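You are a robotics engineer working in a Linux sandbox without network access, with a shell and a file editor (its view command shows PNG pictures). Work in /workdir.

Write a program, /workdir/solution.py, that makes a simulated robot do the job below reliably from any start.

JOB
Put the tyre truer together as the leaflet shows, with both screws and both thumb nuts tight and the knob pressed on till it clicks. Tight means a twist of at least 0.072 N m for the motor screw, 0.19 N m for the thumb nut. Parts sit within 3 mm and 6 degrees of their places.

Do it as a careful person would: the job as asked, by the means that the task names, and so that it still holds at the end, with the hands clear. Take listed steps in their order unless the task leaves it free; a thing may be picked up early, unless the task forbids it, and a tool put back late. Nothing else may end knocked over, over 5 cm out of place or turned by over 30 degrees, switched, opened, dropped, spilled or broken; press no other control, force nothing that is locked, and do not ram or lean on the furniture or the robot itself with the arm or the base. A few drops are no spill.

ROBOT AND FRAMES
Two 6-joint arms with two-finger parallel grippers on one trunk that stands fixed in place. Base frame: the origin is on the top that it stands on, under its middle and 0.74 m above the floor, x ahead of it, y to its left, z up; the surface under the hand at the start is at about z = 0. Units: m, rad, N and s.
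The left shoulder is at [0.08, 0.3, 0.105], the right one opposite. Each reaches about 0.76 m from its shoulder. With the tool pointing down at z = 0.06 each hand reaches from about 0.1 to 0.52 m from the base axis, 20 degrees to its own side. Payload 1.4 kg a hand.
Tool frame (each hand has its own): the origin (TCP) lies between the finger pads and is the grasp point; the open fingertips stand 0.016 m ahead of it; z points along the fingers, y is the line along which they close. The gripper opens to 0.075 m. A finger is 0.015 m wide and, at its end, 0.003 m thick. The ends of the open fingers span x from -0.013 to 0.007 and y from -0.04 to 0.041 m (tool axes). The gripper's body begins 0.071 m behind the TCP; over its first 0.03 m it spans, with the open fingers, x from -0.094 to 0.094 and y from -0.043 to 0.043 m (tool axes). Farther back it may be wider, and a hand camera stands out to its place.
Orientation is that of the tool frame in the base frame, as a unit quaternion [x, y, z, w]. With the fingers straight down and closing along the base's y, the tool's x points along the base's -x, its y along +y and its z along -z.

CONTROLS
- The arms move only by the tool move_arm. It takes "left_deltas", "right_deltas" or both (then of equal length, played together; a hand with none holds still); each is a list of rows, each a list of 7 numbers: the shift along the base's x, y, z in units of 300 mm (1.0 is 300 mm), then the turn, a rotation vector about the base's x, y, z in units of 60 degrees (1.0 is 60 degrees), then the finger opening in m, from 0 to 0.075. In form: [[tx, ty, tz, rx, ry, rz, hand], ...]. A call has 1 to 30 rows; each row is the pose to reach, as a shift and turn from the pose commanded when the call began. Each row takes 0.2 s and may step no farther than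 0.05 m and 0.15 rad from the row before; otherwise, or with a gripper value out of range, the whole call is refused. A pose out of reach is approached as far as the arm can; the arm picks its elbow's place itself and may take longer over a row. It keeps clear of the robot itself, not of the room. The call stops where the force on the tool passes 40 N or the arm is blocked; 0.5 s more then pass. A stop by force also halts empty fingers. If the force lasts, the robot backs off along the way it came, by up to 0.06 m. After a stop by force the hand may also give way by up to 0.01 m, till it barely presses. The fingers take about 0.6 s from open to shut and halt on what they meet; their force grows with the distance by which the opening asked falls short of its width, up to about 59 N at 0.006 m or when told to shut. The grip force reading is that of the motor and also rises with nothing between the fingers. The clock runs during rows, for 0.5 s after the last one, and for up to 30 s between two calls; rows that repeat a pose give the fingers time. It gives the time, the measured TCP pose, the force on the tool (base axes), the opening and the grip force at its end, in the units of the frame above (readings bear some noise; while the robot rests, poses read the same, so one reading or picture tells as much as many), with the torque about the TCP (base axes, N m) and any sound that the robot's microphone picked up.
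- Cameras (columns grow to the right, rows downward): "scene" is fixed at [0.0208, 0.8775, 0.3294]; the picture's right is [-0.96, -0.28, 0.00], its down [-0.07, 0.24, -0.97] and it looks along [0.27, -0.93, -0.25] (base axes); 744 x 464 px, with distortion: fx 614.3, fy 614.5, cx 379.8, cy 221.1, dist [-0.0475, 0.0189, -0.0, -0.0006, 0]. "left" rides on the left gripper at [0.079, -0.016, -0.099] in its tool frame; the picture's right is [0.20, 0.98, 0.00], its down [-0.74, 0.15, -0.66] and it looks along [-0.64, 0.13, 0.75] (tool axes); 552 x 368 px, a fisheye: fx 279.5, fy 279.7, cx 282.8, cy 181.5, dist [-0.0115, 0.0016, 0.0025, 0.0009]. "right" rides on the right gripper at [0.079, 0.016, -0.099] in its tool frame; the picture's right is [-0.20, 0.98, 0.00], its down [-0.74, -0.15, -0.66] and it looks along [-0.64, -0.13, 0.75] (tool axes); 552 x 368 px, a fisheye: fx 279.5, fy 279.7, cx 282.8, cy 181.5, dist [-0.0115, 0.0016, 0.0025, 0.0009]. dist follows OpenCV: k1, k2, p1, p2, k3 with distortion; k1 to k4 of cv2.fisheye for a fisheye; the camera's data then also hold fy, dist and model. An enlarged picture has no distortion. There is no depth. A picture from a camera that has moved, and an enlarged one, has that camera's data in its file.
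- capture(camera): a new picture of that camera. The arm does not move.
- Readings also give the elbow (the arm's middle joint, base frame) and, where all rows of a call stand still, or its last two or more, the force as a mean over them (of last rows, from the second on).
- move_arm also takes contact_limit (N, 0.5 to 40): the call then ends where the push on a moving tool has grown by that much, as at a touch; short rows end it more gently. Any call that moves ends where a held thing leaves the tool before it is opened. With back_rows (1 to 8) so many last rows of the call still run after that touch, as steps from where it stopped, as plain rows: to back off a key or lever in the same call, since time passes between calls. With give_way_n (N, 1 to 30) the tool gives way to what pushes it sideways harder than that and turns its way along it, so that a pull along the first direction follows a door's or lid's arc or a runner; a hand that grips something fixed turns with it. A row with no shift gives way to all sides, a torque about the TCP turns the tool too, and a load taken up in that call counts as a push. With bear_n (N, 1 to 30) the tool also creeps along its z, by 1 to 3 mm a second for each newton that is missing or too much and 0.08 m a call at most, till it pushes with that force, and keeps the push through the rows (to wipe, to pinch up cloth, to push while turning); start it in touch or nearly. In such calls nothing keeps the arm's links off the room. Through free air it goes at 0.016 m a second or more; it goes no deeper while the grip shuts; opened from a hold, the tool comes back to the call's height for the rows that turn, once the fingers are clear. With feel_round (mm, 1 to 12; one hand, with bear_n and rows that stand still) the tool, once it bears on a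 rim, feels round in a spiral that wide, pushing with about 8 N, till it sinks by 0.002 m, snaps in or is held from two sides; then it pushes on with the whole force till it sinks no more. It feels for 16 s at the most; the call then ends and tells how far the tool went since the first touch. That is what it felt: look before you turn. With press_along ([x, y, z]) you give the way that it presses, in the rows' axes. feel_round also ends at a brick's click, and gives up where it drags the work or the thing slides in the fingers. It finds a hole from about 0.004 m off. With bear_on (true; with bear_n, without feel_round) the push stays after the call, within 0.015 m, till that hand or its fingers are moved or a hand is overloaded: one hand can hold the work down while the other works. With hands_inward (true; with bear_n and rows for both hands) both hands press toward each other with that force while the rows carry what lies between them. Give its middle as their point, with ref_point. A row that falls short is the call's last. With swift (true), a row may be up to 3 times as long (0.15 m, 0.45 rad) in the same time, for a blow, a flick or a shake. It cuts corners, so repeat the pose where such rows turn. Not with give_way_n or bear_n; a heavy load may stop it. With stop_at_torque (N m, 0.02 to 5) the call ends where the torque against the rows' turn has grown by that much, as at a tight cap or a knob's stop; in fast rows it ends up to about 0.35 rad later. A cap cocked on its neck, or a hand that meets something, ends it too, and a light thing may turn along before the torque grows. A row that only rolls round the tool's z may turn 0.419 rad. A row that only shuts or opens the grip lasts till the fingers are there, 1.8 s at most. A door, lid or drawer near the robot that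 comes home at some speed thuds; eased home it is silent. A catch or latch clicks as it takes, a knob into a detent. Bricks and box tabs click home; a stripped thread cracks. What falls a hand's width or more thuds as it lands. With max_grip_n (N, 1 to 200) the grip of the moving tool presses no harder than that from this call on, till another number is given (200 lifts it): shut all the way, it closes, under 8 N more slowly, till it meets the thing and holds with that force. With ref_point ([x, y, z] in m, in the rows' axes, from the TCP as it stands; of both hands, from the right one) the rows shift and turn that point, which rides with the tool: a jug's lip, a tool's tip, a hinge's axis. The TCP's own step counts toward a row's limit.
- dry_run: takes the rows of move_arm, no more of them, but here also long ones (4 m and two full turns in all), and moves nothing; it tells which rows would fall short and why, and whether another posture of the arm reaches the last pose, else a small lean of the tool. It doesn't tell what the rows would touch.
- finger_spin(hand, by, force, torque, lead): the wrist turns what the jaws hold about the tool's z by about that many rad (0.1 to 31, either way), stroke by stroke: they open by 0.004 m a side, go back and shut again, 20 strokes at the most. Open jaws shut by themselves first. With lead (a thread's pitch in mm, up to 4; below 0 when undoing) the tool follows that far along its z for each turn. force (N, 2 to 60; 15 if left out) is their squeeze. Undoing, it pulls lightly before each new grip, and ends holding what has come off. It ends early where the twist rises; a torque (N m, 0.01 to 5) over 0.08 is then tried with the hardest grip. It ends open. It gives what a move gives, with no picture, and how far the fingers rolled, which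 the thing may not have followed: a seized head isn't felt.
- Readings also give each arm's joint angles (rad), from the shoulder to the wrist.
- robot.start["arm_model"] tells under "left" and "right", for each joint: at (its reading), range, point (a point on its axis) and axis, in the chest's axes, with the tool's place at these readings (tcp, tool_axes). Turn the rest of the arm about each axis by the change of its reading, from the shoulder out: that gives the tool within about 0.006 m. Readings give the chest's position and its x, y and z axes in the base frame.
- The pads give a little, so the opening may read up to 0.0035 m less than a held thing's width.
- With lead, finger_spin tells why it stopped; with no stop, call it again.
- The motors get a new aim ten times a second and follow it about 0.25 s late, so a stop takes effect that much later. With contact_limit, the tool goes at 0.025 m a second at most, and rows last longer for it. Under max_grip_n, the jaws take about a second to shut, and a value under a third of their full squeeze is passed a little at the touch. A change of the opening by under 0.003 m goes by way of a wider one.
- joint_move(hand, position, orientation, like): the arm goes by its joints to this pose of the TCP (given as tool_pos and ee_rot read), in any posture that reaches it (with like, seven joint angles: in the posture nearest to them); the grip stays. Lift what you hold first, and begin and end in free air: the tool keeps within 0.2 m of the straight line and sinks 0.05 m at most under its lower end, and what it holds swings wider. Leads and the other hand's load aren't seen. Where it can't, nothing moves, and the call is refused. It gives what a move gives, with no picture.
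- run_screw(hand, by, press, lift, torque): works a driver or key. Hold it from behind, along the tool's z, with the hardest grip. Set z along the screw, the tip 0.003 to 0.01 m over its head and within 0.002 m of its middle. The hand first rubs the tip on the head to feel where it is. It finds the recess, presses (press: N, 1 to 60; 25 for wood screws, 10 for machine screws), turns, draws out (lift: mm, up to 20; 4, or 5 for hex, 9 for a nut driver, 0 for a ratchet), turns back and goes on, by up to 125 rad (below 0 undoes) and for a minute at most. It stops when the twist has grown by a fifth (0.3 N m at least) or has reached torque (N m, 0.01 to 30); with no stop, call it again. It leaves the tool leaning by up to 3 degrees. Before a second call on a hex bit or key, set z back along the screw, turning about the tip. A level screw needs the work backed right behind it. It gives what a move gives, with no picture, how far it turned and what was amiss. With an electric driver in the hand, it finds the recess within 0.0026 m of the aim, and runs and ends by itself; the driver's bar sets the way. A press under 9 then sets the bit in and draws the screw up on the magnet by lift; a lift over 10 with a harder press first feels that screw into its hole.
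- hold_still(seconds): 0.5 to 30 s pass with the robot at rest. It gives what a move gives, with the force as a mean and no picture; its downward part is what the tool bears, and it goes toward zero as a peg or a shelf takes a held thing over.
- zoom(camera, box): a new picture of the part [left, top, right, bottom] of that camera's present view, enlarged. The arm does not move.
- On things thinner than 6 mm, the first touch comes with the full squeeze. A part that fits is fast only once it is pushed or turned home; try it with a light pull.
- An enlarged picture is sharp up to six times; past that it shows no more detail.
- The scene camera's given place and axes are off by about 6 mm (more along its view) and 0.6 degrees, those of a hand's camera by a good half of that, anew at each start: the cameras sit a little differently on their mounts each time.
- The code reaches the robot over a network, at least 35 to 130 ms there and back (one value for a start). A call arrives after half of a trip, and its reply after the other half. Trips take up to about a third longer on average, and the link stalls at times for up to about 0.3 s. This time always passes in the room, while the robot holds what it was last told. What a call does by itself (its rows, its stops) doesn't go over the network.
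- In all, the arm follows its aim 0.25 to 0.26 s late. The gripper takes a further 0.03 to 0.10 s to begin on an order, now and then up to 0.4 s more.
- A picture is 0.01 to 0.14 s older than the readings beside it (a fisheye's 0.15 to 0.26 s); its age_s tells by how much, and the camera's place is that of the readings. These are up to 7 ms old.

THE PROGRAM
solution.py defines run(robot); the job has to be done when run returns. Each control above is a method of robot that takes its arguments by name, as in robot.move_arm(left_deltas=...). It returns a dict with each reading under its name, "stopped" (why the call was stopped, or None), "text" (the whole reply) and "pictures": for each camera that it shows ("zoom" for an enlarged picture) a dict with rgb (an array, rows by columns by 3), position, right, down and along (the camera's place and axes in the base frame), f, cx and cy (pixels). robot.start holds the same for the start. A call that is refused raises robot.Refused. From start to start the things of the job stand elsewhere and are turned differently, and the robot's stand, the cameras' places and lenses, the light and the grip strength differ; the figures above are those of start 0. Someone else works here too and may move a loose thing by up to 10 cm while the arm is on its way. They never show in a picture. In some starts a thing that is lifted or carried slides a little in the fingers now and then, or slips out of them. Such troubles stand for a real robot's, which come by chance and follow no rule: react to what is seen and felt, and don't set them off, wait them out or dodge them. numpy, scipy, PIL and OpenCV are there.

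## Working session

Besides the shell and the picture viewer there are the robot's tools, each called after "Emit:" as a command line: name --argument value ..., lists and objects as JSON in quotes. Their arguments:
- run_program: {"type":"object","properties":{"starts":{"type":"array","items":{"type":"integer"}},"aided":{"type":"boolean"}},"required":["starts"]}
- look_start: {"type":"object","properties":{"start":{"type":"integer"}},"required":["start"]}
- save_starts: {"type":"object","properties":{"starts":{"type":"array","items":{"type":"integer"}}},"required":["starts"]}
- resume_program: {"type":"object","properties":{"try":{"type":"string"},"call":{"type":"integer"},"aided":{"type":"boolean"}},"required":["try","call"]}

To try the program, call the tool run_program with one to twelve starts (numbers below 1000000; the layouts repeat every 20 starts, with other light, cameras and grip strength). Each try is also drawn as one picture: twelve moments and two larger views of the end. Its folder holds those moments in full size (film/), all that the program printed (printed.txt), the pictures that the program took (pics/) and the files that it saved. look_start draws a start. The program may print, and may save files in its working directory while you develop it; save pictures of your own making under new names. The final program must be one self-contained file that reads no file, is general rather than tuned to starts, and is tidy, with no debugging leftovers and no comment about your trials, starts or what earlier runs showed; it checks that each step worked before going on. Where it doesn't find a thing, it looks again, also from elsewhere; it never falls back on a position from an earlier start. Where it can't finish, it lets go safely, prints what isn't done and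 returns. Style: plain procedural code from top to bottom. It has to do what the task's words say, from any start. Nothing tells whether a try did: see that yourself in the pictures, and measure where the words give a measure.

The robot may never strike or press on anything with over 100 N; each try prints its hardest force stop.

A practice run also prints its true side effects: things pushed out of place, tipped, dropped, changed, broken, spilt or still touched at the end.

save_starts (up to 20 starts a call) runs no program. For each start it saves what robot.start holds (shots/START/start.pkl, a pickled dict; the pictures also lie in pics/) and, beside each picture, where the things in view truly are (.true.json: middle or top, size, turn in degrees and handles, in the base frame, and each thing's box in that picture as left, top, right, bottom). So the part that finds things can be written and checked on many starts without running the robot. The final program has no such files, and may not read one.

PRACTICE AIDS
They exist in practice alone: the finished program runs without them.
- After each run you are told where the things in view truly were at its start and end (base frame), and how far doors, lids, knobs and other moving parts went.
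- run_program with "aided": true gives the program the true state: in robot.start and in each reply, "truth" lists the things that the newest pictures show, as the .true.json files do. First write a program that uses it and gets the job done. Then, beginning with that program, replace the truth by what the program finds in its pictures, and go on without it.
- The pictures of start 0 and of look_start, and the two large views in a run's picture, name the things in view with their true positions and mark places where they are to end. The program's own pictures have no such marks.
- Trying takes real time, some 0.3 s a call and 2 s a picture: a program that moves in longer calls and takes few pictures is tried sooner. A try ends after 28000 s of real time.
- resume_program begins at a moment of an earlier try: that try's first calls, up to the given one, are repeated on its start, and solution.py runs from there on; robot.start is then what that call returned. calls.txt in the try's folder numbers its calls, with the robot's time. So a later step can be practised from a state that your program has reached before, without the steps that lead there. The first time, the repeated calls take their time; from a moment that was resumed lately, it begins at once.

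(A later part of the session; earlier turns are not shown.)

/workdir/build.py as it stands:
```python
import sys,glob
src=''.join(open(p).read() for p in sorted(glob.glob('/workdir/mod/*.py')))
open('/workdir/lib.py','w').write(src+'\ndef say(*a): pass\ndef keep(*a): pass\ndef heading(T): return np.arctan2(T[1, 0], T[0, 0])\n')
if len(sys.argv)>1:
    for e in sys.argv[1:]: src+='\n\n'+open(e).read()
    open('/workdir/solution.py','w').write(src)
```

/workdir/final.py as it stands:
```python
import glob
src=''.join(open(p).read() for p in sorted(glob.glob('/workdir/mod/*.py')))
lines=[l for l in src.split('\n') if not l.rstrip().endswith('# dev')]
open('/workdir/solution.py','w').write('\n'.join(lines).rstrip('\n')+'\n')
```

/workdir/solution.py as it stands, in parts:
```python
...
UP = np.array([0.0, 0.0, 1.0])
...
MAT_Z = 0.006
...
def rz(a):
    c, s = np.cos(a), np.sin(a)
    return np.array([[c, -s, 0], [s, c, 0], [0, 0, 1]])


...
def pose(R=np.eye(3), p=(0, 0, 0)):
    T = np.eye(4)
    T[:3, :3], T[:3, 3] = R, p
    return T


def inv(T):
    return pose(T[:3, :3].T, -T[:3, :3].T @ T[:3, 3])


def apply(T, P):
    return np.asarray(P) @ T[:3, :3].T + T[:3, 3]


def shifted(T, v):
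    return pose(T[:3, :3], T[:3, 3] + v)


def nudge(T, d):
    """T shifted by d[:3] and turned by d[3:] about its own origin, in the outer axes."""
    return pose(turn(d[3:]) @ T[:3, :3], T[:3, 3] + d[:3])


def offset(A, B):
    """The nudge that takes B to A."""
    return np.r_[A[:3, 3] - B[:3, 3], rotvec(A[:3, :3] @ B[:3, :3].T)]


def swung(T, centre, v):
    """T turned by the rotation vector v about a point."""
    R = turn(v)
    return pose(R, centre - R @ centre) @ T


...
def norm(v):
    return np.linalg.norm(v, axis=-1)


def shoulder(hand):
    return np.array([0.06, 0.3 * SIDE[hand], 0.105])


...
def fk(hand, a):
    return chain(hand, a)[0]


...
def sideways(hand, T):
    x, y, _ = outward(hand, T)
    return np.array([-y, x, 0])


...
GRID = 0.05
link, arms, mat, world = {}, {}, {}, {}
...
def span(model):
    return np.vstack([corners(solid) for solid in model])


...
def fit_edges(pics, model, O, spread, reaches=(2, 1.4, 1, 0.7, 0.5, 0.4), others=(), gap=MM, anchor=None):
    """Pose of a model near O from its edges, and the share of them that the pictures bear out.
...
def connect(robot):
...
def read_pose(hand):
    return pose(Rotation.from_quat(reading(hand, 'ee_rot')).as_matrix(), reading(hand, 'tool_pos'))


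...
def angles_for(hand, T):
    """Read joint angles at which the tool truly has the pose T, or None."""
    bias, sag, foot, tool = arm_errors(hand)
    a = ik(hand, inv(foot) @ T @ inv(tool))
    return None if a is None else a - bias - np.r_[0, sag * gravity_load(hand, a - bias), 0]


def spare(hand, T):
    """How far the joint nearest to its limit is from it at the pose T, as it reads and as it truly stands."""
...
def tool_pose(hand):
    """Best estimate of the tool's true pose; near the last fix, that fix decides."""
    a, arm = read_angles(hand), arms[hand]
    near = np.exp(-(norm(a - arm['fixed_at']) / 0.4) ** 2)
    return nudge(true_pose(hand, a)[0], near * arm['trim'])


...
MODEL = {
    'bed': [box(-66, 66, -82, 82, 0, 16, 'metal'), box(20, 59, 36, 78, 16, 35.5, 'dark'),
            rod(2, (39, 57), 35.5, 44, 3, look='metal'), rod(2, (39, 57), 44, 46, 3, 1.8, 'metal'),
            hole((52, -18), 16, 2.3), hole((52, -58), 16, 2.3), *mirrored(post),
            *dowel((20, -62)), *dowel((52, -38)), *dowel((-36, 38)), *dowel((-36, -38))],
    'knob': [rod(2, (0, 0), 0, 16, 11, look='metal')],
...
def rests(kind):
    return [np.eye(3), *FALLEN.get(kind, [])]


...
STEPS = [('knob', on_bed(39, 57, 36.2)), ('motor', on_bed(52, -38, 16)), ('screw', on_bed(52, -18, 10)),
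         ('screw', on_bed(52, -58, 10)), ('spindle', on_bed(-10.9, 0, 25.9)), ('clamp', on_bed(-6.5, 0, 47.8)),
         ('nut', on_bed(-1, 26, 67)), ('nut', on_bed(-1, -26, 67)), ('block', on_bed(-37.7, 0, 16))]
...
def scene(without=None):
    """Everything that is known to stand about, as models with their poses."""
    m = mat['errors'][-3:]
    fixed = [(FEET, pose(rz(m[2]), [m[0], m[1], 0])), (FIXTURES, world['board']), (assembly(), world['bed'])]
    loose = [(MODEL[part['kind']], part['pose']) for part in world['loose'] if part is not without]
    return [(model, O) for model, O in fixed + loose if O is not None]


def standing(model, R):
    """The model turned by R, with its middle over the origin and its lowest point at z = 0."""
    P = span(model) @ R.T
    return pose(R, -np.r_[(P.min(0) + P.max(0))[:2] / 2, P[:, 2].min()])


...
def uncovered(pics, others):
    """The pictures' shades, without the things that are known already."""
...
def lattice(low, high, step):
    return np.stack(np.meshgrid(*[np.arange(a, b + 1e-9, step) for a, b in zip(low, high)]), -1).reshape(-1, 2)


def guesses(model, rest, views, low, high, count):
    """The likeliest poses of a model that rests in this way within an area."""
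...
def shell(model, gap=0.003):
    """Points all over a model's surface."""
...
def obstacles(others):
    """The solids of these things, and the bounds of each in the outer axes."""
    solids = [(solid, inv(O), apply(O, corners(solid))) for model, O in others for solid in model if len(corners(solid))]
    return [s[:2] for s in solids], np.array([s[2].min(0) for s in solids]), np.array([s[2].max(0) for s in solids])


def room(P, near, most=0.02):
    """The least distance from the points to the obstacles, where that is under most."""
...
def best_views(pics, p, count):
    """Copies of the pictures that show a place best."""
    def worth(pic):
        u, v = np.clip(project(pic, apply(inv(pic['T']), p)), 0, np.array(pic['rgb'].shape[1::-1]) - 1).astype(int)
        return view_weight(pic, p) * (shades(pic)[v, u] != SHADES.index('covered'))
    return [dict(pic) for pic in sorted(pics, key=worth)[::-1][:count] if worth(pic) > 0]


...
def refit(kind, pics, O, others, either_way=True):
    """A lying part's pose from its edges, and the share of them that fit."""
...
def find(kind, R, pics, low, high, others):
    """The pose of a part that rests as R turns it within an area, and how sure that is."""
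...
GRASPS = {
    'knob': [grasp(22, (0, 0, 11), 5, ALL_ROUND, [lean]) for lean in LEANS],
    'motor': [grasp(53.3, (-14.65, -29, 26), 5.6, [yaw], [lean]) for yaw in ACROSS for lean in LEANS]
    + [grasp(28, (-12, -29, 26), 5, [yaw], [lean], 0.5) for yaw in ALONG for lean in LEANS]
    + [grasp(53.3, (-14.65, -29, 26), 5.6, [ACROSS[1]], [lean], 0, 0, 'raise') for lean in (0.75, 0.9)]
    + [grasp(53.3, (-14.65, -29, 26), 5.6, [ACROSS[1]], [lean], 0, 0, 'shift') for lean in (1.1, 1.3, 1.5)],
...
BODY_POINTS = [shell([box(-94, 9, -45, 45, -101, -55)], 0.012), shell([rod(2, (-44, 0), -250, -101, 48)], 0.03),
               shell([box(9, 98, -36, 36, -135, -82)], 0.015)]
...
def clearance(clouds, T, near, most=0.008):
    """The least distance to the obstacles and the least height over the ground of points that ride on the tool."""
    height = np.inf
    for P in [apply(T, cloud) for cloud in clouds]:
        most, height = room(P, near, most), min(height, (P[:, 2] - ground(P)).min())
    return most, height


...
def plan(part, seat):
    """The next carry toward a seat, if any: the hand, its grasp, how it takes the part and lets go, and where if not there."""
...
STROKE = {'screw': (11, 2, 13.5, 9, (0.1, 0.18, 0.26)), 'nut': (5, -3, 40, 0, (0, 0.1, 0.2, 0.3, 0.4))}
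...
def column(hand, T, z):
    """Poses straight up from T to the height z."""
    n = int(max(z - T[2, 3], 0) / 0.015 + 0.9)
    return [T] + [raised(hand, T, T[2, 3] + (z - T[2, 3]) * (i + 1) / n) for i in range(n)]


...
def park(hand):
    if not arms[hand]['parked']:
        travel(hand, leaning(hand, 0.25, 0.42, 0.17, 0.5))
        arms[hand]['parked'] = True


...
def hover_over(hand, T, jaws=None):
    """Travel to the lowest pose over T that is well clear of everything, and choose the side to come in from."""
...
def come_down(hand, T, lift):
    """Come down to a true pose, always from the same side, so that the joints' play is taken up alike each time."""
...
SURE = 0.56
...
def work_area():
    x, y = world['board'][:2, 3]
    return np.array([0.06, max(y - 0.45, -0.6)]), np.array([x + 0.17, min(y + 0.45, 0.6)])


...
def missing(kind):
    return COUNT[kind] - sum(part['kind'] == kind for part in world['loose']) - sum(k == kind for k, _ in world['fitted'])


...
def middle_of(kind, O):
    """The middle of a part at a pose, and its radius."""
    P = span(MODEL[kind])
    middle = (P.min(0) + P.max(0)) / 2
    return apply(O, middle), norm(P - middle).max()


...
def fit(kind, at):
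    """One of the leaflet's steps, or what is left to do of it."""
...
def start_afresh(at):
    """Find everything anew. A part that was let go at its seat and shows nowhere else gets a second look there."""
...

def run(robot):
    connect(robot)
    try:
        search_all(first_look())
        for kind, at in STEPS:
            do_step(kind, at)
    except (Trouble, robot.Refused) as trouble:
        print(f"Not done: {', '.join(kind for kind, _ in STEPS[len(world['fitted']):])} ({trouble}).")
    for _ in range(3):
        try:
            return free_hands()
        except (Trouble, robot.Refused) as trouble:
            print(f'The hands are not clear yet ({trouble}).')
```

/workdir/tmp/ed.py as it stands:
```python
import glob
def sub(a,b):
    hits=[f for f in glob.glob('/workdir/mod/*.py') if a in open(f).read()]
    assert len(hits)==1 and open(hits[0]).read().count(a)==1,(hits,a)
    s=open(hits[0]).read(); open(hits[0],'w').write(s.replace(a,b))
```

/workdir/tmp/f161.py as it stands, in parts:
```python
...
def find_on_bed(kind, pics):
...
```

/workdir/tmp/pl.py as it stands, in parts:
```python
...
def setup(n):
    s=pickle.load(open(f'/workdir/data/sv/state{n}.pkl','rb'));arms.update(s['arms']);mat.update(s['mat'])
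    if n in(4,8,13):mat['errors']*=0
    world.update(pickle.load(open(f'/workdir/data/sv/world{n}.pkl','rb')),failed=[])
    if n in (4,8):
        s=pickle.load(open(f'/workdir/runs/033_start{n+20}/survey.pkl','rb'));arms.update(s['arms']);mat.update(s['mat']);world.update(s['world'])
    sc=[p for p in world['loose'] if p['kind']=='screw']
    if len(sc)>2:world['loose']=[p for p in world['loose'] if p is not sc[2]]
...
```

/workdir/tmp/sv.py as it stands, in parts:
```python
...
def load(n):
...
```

Emit:
run_program --starts '[154]' --aided true

```text
start 154: the program crashed; ended at 2 s after 17 calls; force stops 0; side effects: none; picture: runs/058_start154/film.png
truly, at the start (base frame, m): truer motor middle [0.333, 0.23, 0.027], turned -101.0 degrees; wheel spindle middle [0.34, -0.14, 0.021], turned 178.0 degrees; spindle clamp middle [0.258, -0.318, 0.016], turned 84.0 degrees; abrasive block middle [0.404, -0.368, 0.025], turned 43.0 degrees; motor screw middle [0.298, 0.156, 0.014], turned -111.0 degrees; motor screw middle [0.242, 0.065, 0.014], turned 114.0 degrees; thumb nut middle [0.286, -0.257, 0.013], turned 5.0 degrees; thumb nut middle [0.115, 0.058, 0.007], turned -11.0 degrees; speed knob middle [0.416, 0.306, 0.014], turned -177.0 degrees; stubby screwdriver middle [0.339, 0.321, 0.054], turned 76.0 degrees; truer bed middle [0.328, 0.025, 0.043], turned -90.0 degrees; truer work board middle [0.32, 0.025, 0.02], turned -90.0 degrees; truer leaflet middle [0.592, 0.025, 0.133], turned -90.0 degrees
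truly, at the end (base frame, m): truer motor middle [0.333, 0.23, 0.027], turned -101.0 degrees; wheel spindle middle [0.34, -0.14, 0.021], turned 178.0 degrees; spindle clamp middle [0.258, -0.318, 0.016], turned 84.0 degrees; abrasive block middle [0.404, -0.368, 0.025], turned 43.0 degrees; motor screw middle [0.298, 0.156, 0.014], turned -111.0 degrees; motor screw middle [0.242, 0.065, 0.014], turned 114.0 degrees; thumb nut middle [0.286, -0.257, 0.013], turned 5.0 degrees; thumb nut middle [0.115, 0.058, 0.007], turned -11.0 degrees; speed knob middle [0.416, 0.306, 0.014], turned -177.0 degrees; stubby screwdriver middle [0.339, 0.321, 0.054], turned 76.0 degrees; truer bed middle [0.328, 0.025, 0.043], turned -90.0 degrees; truer work board middle [0.32, 0.025, 0.02], turned -90.0 degrees; truer leaflet middle [0.592, 0.025, 0.133], turned -90.0 degrees
r0.105 z0.034 yaw1.6 | right hand would fall short: row 1 (row 1: the arm would meet the robot's body; short by 0.005 m and 0.035 rad; no clear posture reaches the last pose from here; it does with the tool turned by [-0.192, 0.192, 0.0] rad about the b
r0.105 z0.034 yaw-1.6 | right hand would fall short: row 1 (row 1: the arm would meet the robot's body; short by 0.007 m and 0.052 rad; no clear posture reaches the last pose from here; it does with the tool turned by [0.0, 0.262, 0.0] rad about the base
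r0.105 z0.07 yaw1.6 | every row is in reach
r0.105 z0.07 yaw-1.6 | every row is in reach
r0.115 z0.034 yaw1.6 | every row is in reach
r0.115 z0.034 yaw-1.6 | every row is in reach
r0.115 z0.07 yaw1.6 | every row is in reach
r0.115 z0.07 yaw-1.6 | every row is in reach
r0.125 z0.034 yaw1.6 | every row is in reach
r0.125 z0.034 yaw-1.6 | every row is in reach
r0.125 z0.07 yaw1.6 | every row is in reach
r0.125 z0.07 yaw-1.6 | every row is in reach
roll z0.034 | every row is in reach
roll z0.07 | every row is in reach
roll z0.1 | every row is in reach
left yaw1.6 | left hand would fall short: row 1 (row 1: joint 6 at its end (1 is at the shoulder); short by 0.19 m and 0.506 rad; no clear posture reaches the last pose from here)
left yaw-1.6 | left hand would fall short: row 1 (row 1: the arm would meet the other arm; short by 0.044 m and 0.122 rad; no clear posture reaches the last pose from here; it does with the tool turned by [-0.367, 0.314, -0.209] rad about the ba
Traceback (most recent call last):
  File "solution.py", line 1950, in run
    raise SystemError('probe only')
SystemError: probe only
```

```bash
cd /workdir && cp tmp/final_057.py solution.py; cat runs/058_start154/printed.txt | cut -c1-260 | head -30
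```

```text
r0.105 z0.034 yaw1.6 | right hand would fall short: row 1 (row 1: the arm would meet the robot's body; short by 0.005 m and 0.035 rad; no clear posture reaches the last pose from here; it does with the tool turned by [-0.192, 0.192, 0.0] rad about the b
r0.105 z0.034 yaw-1.6 | right hand would fall short: row 1 (row 1: the arm would meet the robot's body; short by 0.007 m and 0.052 rad; no clear posture reaches the last pose from here; it does with the tool turned by [0.0, 0.262, 0.0] rad about the base
r0.105 z0.07 yaw1.6 | every row is in reach
r0.105 z0.07 yaw-1.6 | every row is in reach
r0.115 z0.034 yaw1.6 | every row is in reach
r0.115 z0.034 yaw-1.6 | every row is in reach
r0.115 z0.07 yaw1.6 | every row is in reach
r0.115 z0.07 yaw-1.6 | every row is in reach
r0.125 z0.034 yaw1.6 | every row is in reach
r0.125 z0.034 yaw-1.6 | every row is in reach
r0.125 z0.07 yaw1.6 | every row is in reach
r0.125 z0.07 yaw-1.6 | every row is in reach
roll z0.034 | every row is in reach
roll z0.07 | every row is in reach
roll z0.1 | every row is in reach
left yaw1.6 | left hand would fall short: row 1 (row 1: joint 6 at its end (1 is at the shoulder); short by 0.19 m and 0.506 rad; no clear posture reaches the last pose from here)
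left yaw-1.6 | left hand would fall short: row 1 (row 1: the arm would meet the other arm; short by 0.044 m and 0.122 rad; no clear posture reaches the last pose from here; it does with the tool turned by [-0.367, 0.314, -0.209] rad about the ba
Traceback (most recent call last):
  File "solution.py", line 1950, in run
    raise SystemError('probe only')
SystemError: probe only
```

```bash
cd /workdir/tmp && cat > e59.py <<'E'
from ed import sub
sub('''# ---------------------------------------------------------------- choosing grasps
''','''def find_on_bed(kind, pics):
    """The pose of a part that has dropped on to the bed, where a pin may prop it up, and the share of its edges that fit."""
    model, others, best = MODEL[kind], scene(), (None, 0.0)
    outline, gap = apply(world['bed'], span(MODEL['bed']))[:, :2], np.ptp(span(model), axis=0).max() / 40
    views = uncovered(pics, [(MODEL[fitted], world['bed'] @ at) for fitted, at in world['fitted']])
    spread, reaches = np.repeat([0.004, 0.15], 3), np.geomspace(6, 0.5, 15)
    for R in rests(kind):
        for _, guess in guesses(model, shifted(standing(model, R), UP * 0.021), views, outline.min(0), outline.max(0), 2):
            middle = apply(guess, span(model).mean(0))
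            close = best_views(pics, middle, 4)
            for lean in lattice([-0.22] * 2, [0.22] * 2, 0.22):
                O, share = fit_edges(close, model, swung(guess, middle, np.r_[lean, 0]), spread, reaches, others, gap)
                if share > best[1] and abs(room(apply(O, shell(model)), obstacles(others))) < 0.003:
                    best = O, share
    return best


# ---------------------------------------------------------------- choosing grasps
''')
sub('''def take(hand, part, width, G, opening):
    """Grip a lying part with the tool at G in its axes; False if it lies otherwise than planned for."""
    kind = part['kind']
    hover_over(hand, part['pose'] @ G, opening)
''','''def off_shoulder(hand, T):
    """A grasp rolled about the fingertips until the gripper's body keeps off its own shoulder, if a small roll does that."""
    axis = T[:3, 0] * np.sign(T[:3, 0] @ sideways(hand, T))
    for roll in np.arange(0, 0.26, 0.025):
        rolled = swung(T, apply(T, [0, 0, 0.012]), roll * axis)
        angles = angles_for(hand, rolled)
        if angles is not None and norm((apply(fk(hand, angles), BODY_POINTS[0]) - shoulder(hand))[:, :2]).min() > 0.072:
            return rolled
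    return T


def take(hand, part, width, grip, opening):
    """Grip a lying part with the tool at grip in its axes; False if it lies otherwise than planned for."""
    kind, G = part['kind'], grip
    if any(choice and choice[:2] == (kind, hand) for choice in world['failed']):
        G = inv(part['pose']) @ off_shoulder(hand, part['pose'] @ grip)
    hover_over(hand, part['pose'] @ G, opening)
''')
sub('''    held = nudge(np.eye(4), offset(inv(tool_pose(hand)) @ part['pose'] @ G, np.eye(4)) * [1, 0, 1, 0, 1, 0]) @ inv(G)
''','''    held = nudge(np.eye(4), offset(inv(tool_pose(hand)) @ part['pose'] @ grip, np.eye(4)) * [1, 0, 1, 0, 1, 0]) @ inv(grip)
''')
sub('''def start_afresh(at):''','''def start_afresh(kind, at):''')
sub('''start_afresh(at)
''','''start_afresh(kind, at)
''')
sub('''            world['loose'].append(released)
''','''            world['loose'].append(released)
        elif world['bed'] is not None and missing(kind) and kind not in STROKE:
            O, share = find_on_bed(kind, pics)
            if share > SURE:
                world['loose'].append(dict(kind=kind, pose=O))
''')
E
python e59.py && cd .. && python build.py && python final.py && python -m py_compile solution.py && awk 'length>130' solution.py | wc -l && diff tmp/final_057.py solution.py | grep -c '^[<>]'
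cd tmp && cat > t59.py <<'E'
from sv import *
s=pickle.load(open('/workdir/data/sv/state0.pkl','rb'));arms.update(s['arms']);mat.update(s['mat'])
pics=[p for p in pickle.load(open('p161.pkl','rb')) if p['n']>=159]
for p in pics: p['hand']='left' if p['n']<183 else 'right'
world.update(board=pose(p=[0.32,-0.075,MAT_Z]),bed=None,fitted=list(STEPS[:1]),loose=[],failed=[])
world['bed'],sure=find('bed',np.eye(3),pics,*work_area(),scene())
t0=time.time();O,share=find_on_bed('motor',pics);print(middle_of('motor',O)[0]*1e3,O[:3,2],share,time.time()-t0,flush=True)
part=dict(kind='motor',pose=O);world['loose']=[part]
r=plan(part,world['bed']@STEPS[1][1]); print(r and (r[0],r[1],r[2][0],r[2][2],r[3][0],r[4] is None,(O@r[2][1])[:3,2]),flush=True)
print('refit',refit('motor',best_views(pics,O[:3,3],1),O,scene(part))[1])
world['loose']=[]
for kind in ('clamp','block','spindle'):
    t0=time.time();O,share=find_on_bed(kind,pics);print(kind,share,time.time()-t0,flush=True)
E
cat > u59.py <<'E'
from pl import *
for n in (0,1,2,14):
    setup(n); world['loose']=[]
    O=pose(rz(np.radians(94)),[0.185,-0.302,MAT_Z])@standing(MODEL['clamp'],np.eye(3)); part=dict(kind='clamp',pose=O)
    for i in (0,7,2,8):
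        T=O@GRASPS['clamp'][i]['poses'][0]; S=off_shoulder('right',T)
        try: column('right',S,0.12); ok=True
        except Trouble: ok=False
        print(n,i,round(norm(offset(S,T)[3:]),3),S[:3,2],round(spare('right',S),2),ok, end=' | ')
    T=pose(rz(1.5),[0.3,-0.3,MAT_Z])@GRASPS['clamp'][0]['poses'][0]; print(np.abs(off_shoulder('right',T)-T).max(),flush=True)
L=load(3); setup(3); world['loose']=[]
for kind in ('motor','knob'):
    print('empty bed',kind,find_on_bed(kind,L)[1],flush=True)
E
(timeout 100 python u59.py > u59.out 2>&1 &) ; timeout 100 python t59.py; sleep 2; cat u59.out
```

```text
0
46
[381.27 -94.21  51.5 ] [-0.19  0.27  0.94] 0.8641671788567916 12.591073036193848
('right', 18, np.float64(0.6353947840325717), 0.044, np.float64(0.9832500465383917), False, array([ 0.01, -0.03, -1.  ]))
refit 0.847457627118644
clamp 0.32978723404255317 4.568566799163818
block 0.12721893491124261 4.129217863082886
spindle 0.21212121212121213 4.140748500823975
0 0 0.025 [-0.02 -0.   -1.  ] 0.38 True | 0 7 0.0 [ 0.  0. -1.] 0.43 True | 0 2 0.025 [-0.01 -0.15 -0.99] 0.4 True | 0 8 0.0 [ 0.01 -0.15 -0.99] 0.41 True | 0.0
1 0 0.0 [ 0.  0. -1.] 0.44 True | 1 7 0.025 [-0.02 -0.   -1.  ] 0.43 True | 1 2 0.0 [ 0.01 -0.15 -0.99] 0.45 True | 1 8 0.0 [ 0.01 -0.15 -0.99] 0.42 True | 0.0
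2 0 0.0 [ 0.  0. -1.] 0.43 True | 2 7 0.0 [ 0.  0. -1.] 0.42 True | 2 2 0.0 [ 0.01 -0.15 -0.99] 0.43 True | 2 8 0.0 [ 0.01 -0.15 -0.99] 0.4 True | 0.0
14 0 0.0 [ 0.  0. -1.] 0.38 True | 14 7 0.0 [ 0.  0. -1.] 0.41 True | 14 2 0.0 [ 0.01 -0.15 -0.99] 0.39 True | 14 8 0.0 [ 0.01 -0.15 -0.99] 0.4 True | 0.0
empty bed motor 0.1346039309112567
empty bed knob 0.22440087145969498
```

```bash
cd /workdir/tmp && cat > e60.py <<'E'
from ed import sub
sub('''    axis = T[:3, 0] * np.sign(T[:3, 0] @ sideways(hand, T))
''','''    axis, feet = T[:3, 0] * np.sign(T[:3, 0] @ sideways(hand, T)), obstacles(scene()[:1])
''')
sub('''        angles = angles_for(hand, rolled)
        if angles is not None and norm((apply(fk(hand, angles), BODY_POINTS[0]) - shoulder(hand))[:, :2]).min() > 0.072:
''','''        if clearance(BODY_POINTS, rolled, feet, 0.03)[0] > 0.022 and spare(hand, rolled) > 0.04:
''')
E
python e60.py && cd .. && python build.py && python final.py && cp solution.py tmp/final_060.py && cat > exp/probe.py <<'E'
def run(robot):
    connect(robot)
    world['board'] = pose(p=[0.32, 0.025, MAT_Z])
    mat['origin'] = np.array([0.32, 0.025]) - GRID * np.array([6, 0])
    O = pose(rz(np.radians(94)), [0.185, -0.302, MAT_Z]) @ standing(MODEL['clamp'], np.eye(3))
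    world['loose'] = [dict(kind='clamp', pose=O)]
    real = robot.move_arm
    def spy(**k):
        r = real(**k)
        if r['stopped'] or any('out of reach' in key for key in r):
            print('  short:', r['text'][:330].replace('\n', ' '))
        return r
    robot.move_arm = spy
    for rolled in (False, True):
        for i in (0, 7):
            T = O @ GRASPS['clamp'][i]['poses'][0]
            S = off_shoulder('right', T) if rolled else T
            try:
                park('right')
                hover_over('right', S, 0.041)
                print(rolled, i, round(norm(offset(S, T)[3:]), 3), 'down', come_down('right', shifted(S, UP * 0.004), 0.008), read_pose('right')[:3, 3].round(3))
            except Trouble as e:
                print(rolled, i, round(norm(offset(S, T)[3:]), 3), e)
    raise SystemError('probe only')
E
python - <<'E'
s=open('/workdir/tmp/final_060.py').read()
open('/workdir/solution.py','w').write(s[:s.index('def run(robot)')]+open('/workdir/exp/probe.py').read())
E
```

```text
(no output)
```

Emit:
run_program --starts '[154]' --aided true

```text
start 154: the program crashed; ended at 61 s after 18 calls; force stops 0; side effects: none; picture: runs/059_start154/film.png
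truly, at the start (base frame, m): truer motor middle [0.333, 0.23, 0.027], turned -101.0 degrees; wheel spindle middle [0.34, -0.14, 0.021], turned 178.0 degrees; spindle clamp middle [0.258, -0.318, 0.016], turned 84.0 degrees; abrasive block middle [0.404, -0.368, 0.025], turned 43.0 degrees; motor screw middle [0.298, 0.156, 0.014], turned -111.0 degrees; motor screw middle [0.242, 0.065, 0.014], turned 114.0 degrees; thumb nut middle [0.286, -0.257, 0.013], turned 5.0 degrees; thumb nut middle [0.115, 0.058, 0.007], turned -11.0 degrees; speed knob middle [0.416, 0.306, 0.014], turned -177.0 degrees; stubby screwdriver middle [0.339, 0.321, 0.054], turned 76.0 degrees; truer bed middle [0.328, 0.025, 0.043], turned -90.0 degrees; truer work board middle [0.32, 0.025, 0.02], turned -90.0 degrees; truer leaflet middle [0.592, 0.025, 0.133], turned -90.0 degrees
truly, at the end (base frame, m): truer motor middle [0.333, 0.23, 0.027], turned -101.0 degrees; wheel spindle middle [0.34, -0.14, 0.021], turned 178.0 degrees; spindle clamp middle [0.258, -0.318, 0.016], turned 84.0 degrees; abrasive block middle [0.404, -0.368, 0.025], turned 43.0 degrees; motor screw middle [0.298, 0.156, 0.014], turned -111.0 degrees; motor screw middle [0.242, 0.065, 0.014], turned 114.0 degrees; thumb nut middle [0.286, -0.257, 0.013], turned 5.0 degrees; thumb nut middle [0.115, 0.058, 0.007], turned -11.0 degrees; speed knob middle [0.416, 0.306, 0.014], turned -177.0 degrees; stubby screwdriver middle [0.339, 0.321, 0.054], turned 76.0 degrees; truer bed middle [0.328, 0.025, 0.043], turned -90.0 degrees; truer work board middle [0.32, 0.025, 0.02], turned -90.0 degrees
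False 0 0.0 down True [ 0.186 -0.302  0.039]
False 7 0.0 down True [ 0.186 -0.302  0.039]
True 0 0.15 down True [ 0.186 -0.302  0.038]
True 7 0.15 down True [ 0.187 -0.301  0.038]
Traceback (most recent call last):
  File "solution.py", line 1989, in run
    raise SystemError('probe only')
SystemError: probe only
```

```bash
cd /workdir && cp tmp/final_060.py solution.py
```

```text
(no output)
```

```bash
cd /workdir && python final.py && cmp solution.py tmp/final_060.py && python -m py_compile solution.py && awk 'length>130' solution.py | wc -l; grep -c -i "probe\|SystemError\|pickle\|open(" solution.py; rm -rf mod_v12; cp -r mod mod_v12
```

```text
0
0
```

Emit:
run_program --starts '[162,163,164,174,181]'

```text
start 162: the program ran to its end; ended at 1614 s after 907 calls; force stops 0; side effects: none; picture: runs/060_start162/film.png
truly, at the start (base frame, m): truer motor middle [0.459, 0.155, 0.027], turned 45.0 degrees; wheel spindle middle [0.488, -0.146, 0.021], turned -88.0 degrees; spindle clamp middle [0.229, -0.284, 0.016], turned 153.0 degrees; abrasive block middle [0.188, -0.138, 0.024], turned -152.0 degrees; motor screw middle [0.511, 0.081, 0.014], turned 45.0 degrees; motor screw middle [0.273, -0.063, 0.014], turned 131.0 degrees; thumb nut middle [0.256, 0.077, 0.013], turned -94.0 degrees; thumb nut middle [0.425, -0.424, 0.013], turned 68.0 degrees; speed knob middle [0.283, 0.258, 0.014], turned -144.0 degrees; stubby screwdriver middle [0.389, 0.271, 0.054], turned 76.0 degrees; truer bed middle [0.378, -0.025, 0.043], turned -90.0 degrees; truer work board middle [0.37, -0.025, 0.02], turned -90.0 degrees; truer leaflet middle [0.645, 0.002, 0.133], turned -90.0 degrees
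truly, at the end (base frame, m): truer motor middle [0.411, -0.057, 0.043], turned -90.0 degrees; wheel spindle middle [0.367, -0.025, 0.048], turned -90.0 degrees; spindle clamp middle [0.371, -0.025, 0.063], turned -90.0 degrees; abrasive block middle [0.342, -0.025, 0.041], turned -90.0 degrees; motor screw middle [0.43, -0.042, 0.023], turned -39.0 degrees; motor screw middle [0.43, -0.082, 0.023], turned -19.0 degrees; thumb nut middle [0.376, 0.002, 0.08], turned -127.0 degrees; thumb nut middle [0.377, -0.05, 0.08], turned -40.0 degrees; speed knob middle [0.416, 0.033, 0.05], turned -129.0 degrees; stubby screwdriver middle [0.387, 0.272, 0.054], turned 23.0 degrees; red tape gun middle [0.199, 0.792, 0.029], turned 2.0 degrees; truer bed middle [0.377, -0.024, 0.043], turned -90.0 degrees
The screw is tight at about 0.24 N m.
Setback with the screw: the screw is not where it was.
The screw is tight at about 0.20 N m.
The nut is tight at about 0.39 N m.
The nut is tight at about 0.30 N m.

start 163: the program ran to its end; ended at 1678 s after 898 calls; force stops 0; side effects: none; picture: runs/060_start163/film.png
truly, at the start (base frame, m): truer motor middle [0.284, 0.218, 0.027], turned -28.0 degrees; wheel spindle middle [0.483, -0.254, 0.021], turned 49.0 degrees; spindle clamp middle [0.27, -0.246, 0.016], turned -33.0 degrees; abrasive block middle [0.459, -0.383, 0.025], turned 68.0 degrees; motor screw middle [0.375, 0.114, 0.014], turned 92.0 degrees; motor screw middle [0.52, 0.145, 0.014], turned 63.0 degrees; thumb nut middle [0.234, -0.137, 0.013], turned 95.0 degrees; thumb nut middle [0.504, -0.014, 0.013], turned 73.0 degrees; speed knob middle [0.221, 0.142, 0.014], turned 84.0 degrees; stubby screwdriver middle [0.388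, 0.271, 0.054], turned 64.0 degrees; truer bed middle [0.378, -0.025, 0.043], turned -90.0 degrees; truer work board middle [0.37, -0.025, 0.02], turned -90.0 degrees; truer leaflet middle [0.642, -0.025, 0.133], turned -90.0 degrees
truly, at the end (base frame, m): truer motor middle [0.411, -0.058, 0.043], turned -89.0 degrees; wheel spindle middle [0.367, -0.025, 0.048], turned 90.0 degrees; spindle clamp middle [0.372, -0.025, 0.063], turned -90.0 degrees; abrasive block middle [0.342, -0.025, 0.041], turned -90.0 degrees; motor screw middle [0.43, -0.043, 0.023], turned 174.0 degrees; motor screw middle [0.43, -0.083, 0.023], turned -132.0 degrees; thumb nut middle [0.377, -0.051, 0.08], turned 64.0 degrees; thumb nut middle [0.377, 0.001, 0.08], turned 55.0 degrees; speed knob middle [0.417, 0.032, 0.05], turned -67.0 degrees; stubby screwdriver middle [0.387, 0.271, 0.054], turned 24.0 degrees; red tape gun middle [0.199, 0.792, 0.029], turned 2.0 degrees; truer bed middle [0.378, -0.025, 0.043], turned -90.0 degrees; truer work board middle [0.37, -0.025, 0.02], turned -90.0 degrees
Setback with the motor: the motor slipped in the fingers.
The screw is tight at about 0.32 N m.
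The screw is tight at about 0.29 N m.
Setback with the clamp: the clamp is not where it was.
The nut is tight at about 0.34 N m.
The nut is tight at about 0.30 N m.

start 164: the program ran to its end; ended at 1409 s after 770 calls; force stops 0; side effects: none; picture: runs/060_start164/film.png
truly, at the start (base frame, m): truer motor middle [0.449, 0.046, 0.027], turned -132.0 degrees; wheel spindle middle [0.433, -0.27, 0.021], turned -117.0 degrees; spindle clamp middle [0.233, -0.396, 0.016], turned -137.0 degrees; abrasive block middle [0.462, -0.471, 0.025], turned 71.0 degrees; motor screw middle [0.247, 0.058, 0.014], turned 121.0 degrees; motor screw middle [0.345, 0.048, 0.014], turned 99.0 degrees; thumb nut middle [0.375, -0.004, 0.013], turned -27.0 degrees; thumb nut middle [0.354, -0.262, 0.013], turned 125.0 degrees; speed knob middle [0.377, 0.044, 0.014], turned 76.0 degrees; stubby screwdriver middle [0.389, 0.171, 0.054], turned 76.0 degrees; truer bed middle [0.378, -0.125, 0.043], turned -90.0 degrees; truer work board middle [0.37, -0.125, 0.02], turned -90.0 degrees; truer leaflet middle [0.642, -0.125, 0.133], turned -90.0 degrees; red tape gun middle [0.199, 0.692, 0.029], turned 2.0 degrees
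truly, at the end (base frame, m): truer motor middle [0.41, -0.159, 0.043], turned -88.0 degrees; wheel spindle middle [0.367, -0.126, 0.048], turned -90.0 degrees; spindle clamp middle [0.37, -0.126, 0.063], turned -90.0 degrees; abrasive block middle [0.342, -0.126, 0.041], turned -90.0 degrees; motor screw middle [0.429, -0.143, 0.023], turned 74.0 degrees; motor screw middle [0.429, -0.183, 0.023], turned 14.0 degrees; thumb nut middle [0.376, -0.099, 0.08], turned 101.0 degrees; thumb nut middle [0.376, -0.151, 0.08], turned 20.0 degrees; speed knob middle [0.416, -0.068, 0.05], turned 61.0 degrees; stubby screwdriver middle [0.387, 0.171, 0.054], turned 23.0 degrees; truer bed middle [0.377, -0.125, 0.043], turned -90.0 degrees; truer work board middle [0.37, -0.125, 0.02], turned -90.0 degrees; red tape gun middle [0.199, 0.692, 0.029], turned 2.0 degrees
The screw is tight at about 0.16 N m.
The screw is tight at about 0.29 N m.
The nut is tight at about 0.35 N m.
The nut is tight at about 0.40 N m.

start 174: the program ran to its end; ended at 1429 s after 763 calls; force stops 0; side effects: none; picture: runs/060_start174/film.png
truly, at the start (base frame, m): truer motor middle [0.333, 0.23, 0.027], turned -101.0 degrees; wheel spindle middle [0.34, -0.14, 0.021], turned 178.0 degrees; spindle clamp middle [0.258, -0.318, 0.016], turned 84.0 degrees; abrasive block middle [0.404, -0.368, 0.025], turned 43.0 degrees; motor screw middle [0.298, 0.156, 0.014], turned -111.0 degrees; thumb nut middle [0.286, -0.257, 0.013], turned 5.0 degrees; thumb nut middle [0.115, 0.058, 0.007], turned -11.0 degrees; speed knob middle [0.416, 0.306, 0.014], turned -177.0 degrees; stubby screwdriver middle [0.339, 0.321, 0.054], turned 76.0 degrees; truer bed middle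 [0.328, 0.025, 0.043], turned -90.0 degrees; truer work board middle [0.32, 0.025, 0.02], turned -90.0 degrees; truer leaflet middle [0.592, 0.025, 0.133], turned -90.0 degrees
truly, at the end (base frame, m): truer motor middle [0.358, -0.009, 0.043], turned -91.0 degrees; wheel spindle middle [0.316, 0.026, 0.048], turned 88.0 degrees; spindle clamp middle [0.321, 0.026, 0.063], turned -92.0 degrees; abrasive block middle [0.291, 0.027, 0.041], turned -92.0 degrees; motor screw middle [0.378, 0.006, 0.023], turned 46.0 degrees; thumb nut middle [0.327, 0.052, 0.08], turned -117.0 degrees; thumb nut middle [0.325, 0.0, 0.08], turned -135.0 degrees; speed knob middle [0.368, 0.081, 0.05], turned 136.0 degrees; stubby screwdriver middle [0.337, 0.321, 0.054], turned 23.0 degrees; truer work board middle [0.32, 0.025, 0.02], turned -90.0 degrees; truer bed middle [0.327, 0.026, 0.043], turned -92.0 degrees
The screw is tight at about 0.22 N m.
The screw is tight at about 0.21 N m.
The nut is tight at about 0.38 N m.
The nut is tight at about 0.35 N m.

start 181: the program ran to its end; ended at 1465 s after 779 calls; force stops 0; side effects: none; picture: runs/060_start181/film.png
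truly, at the start (base frame, m): truer motor middle [0.424, 0.092, 0.027], turned -116.0 degrees; wheel spindle middle [0.434, -0.346, 0.021], turned 173.0 degrees; spindle clamp middle [0.434, -0.229, 0.016], turned -99.0 degrees; abrasive block middle [0.218, -0.372, 0.025], turned -63.0 degrees; motor screw middle [0.26, 0.244, 0.014], turned 44.0 degrees; thumb nut middle [0.206, -0.012, 0.013], turned 77.0 degrees; thumb nut middle [0.343, -0.348, 0.013], turned 126.0 degrees; speed knob middle [0.167, -0.086, 0.014], turned -151.0 degrees; stubby screwdriver middle [0.339, 0.221, 0.054], turned 76.0 degrees; truer bed middle [0.328, -0.075, 0.043], turned -90.0 degrees; truer work board middle [0.32, -0.075, 0.02], turned -90.0 degrees; truer leaflet middle [0.592, -0.075, 0.133], turned -90.0 degrees
truly, at the end (base frame, m): truer motor middle [0.361, -0.109, 0.043], turned -89.0 degrees; wheel spindle middle [0.317, -0.076, 0.048], turned -90.0 degrees; spindle clamp middle [0.322, -0.076, 0.063], turned -90.0 degrees; abrasive block middle [0.293, -0.076, 0.041], turned -90.0 degrees; motor screw middle [0.38, -0.094, 0.023], turned -66.0 degrees; motor screw middle [0.38, -0.134, 0.023], turned -178.0 degrees; thumb nut middle [0.327, -0.05, 0.08], turned -13.0 degrees; thumb nut middle [0.327, -0.102, 0.08], turned 22.0 degrees; speed knob middle [0.367, -0.019, 0.05], turned 149.0 degrees; stubby screwdriver middle [0.337, 0.221, 0.054], turned 23.0 degrees; truer bed middle [0.328, -0.076, 0.043], turned -90.0 degrees; truer work board middle [0.32, -0.075, 0.02], turned -90.0 degrees
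The screw is tight at about 0.23 N m.
The screw is tight at about 0.24 N m.
The nut is tight at about 0.33 N m.
The nut is tight at about 0.41 N m.
```

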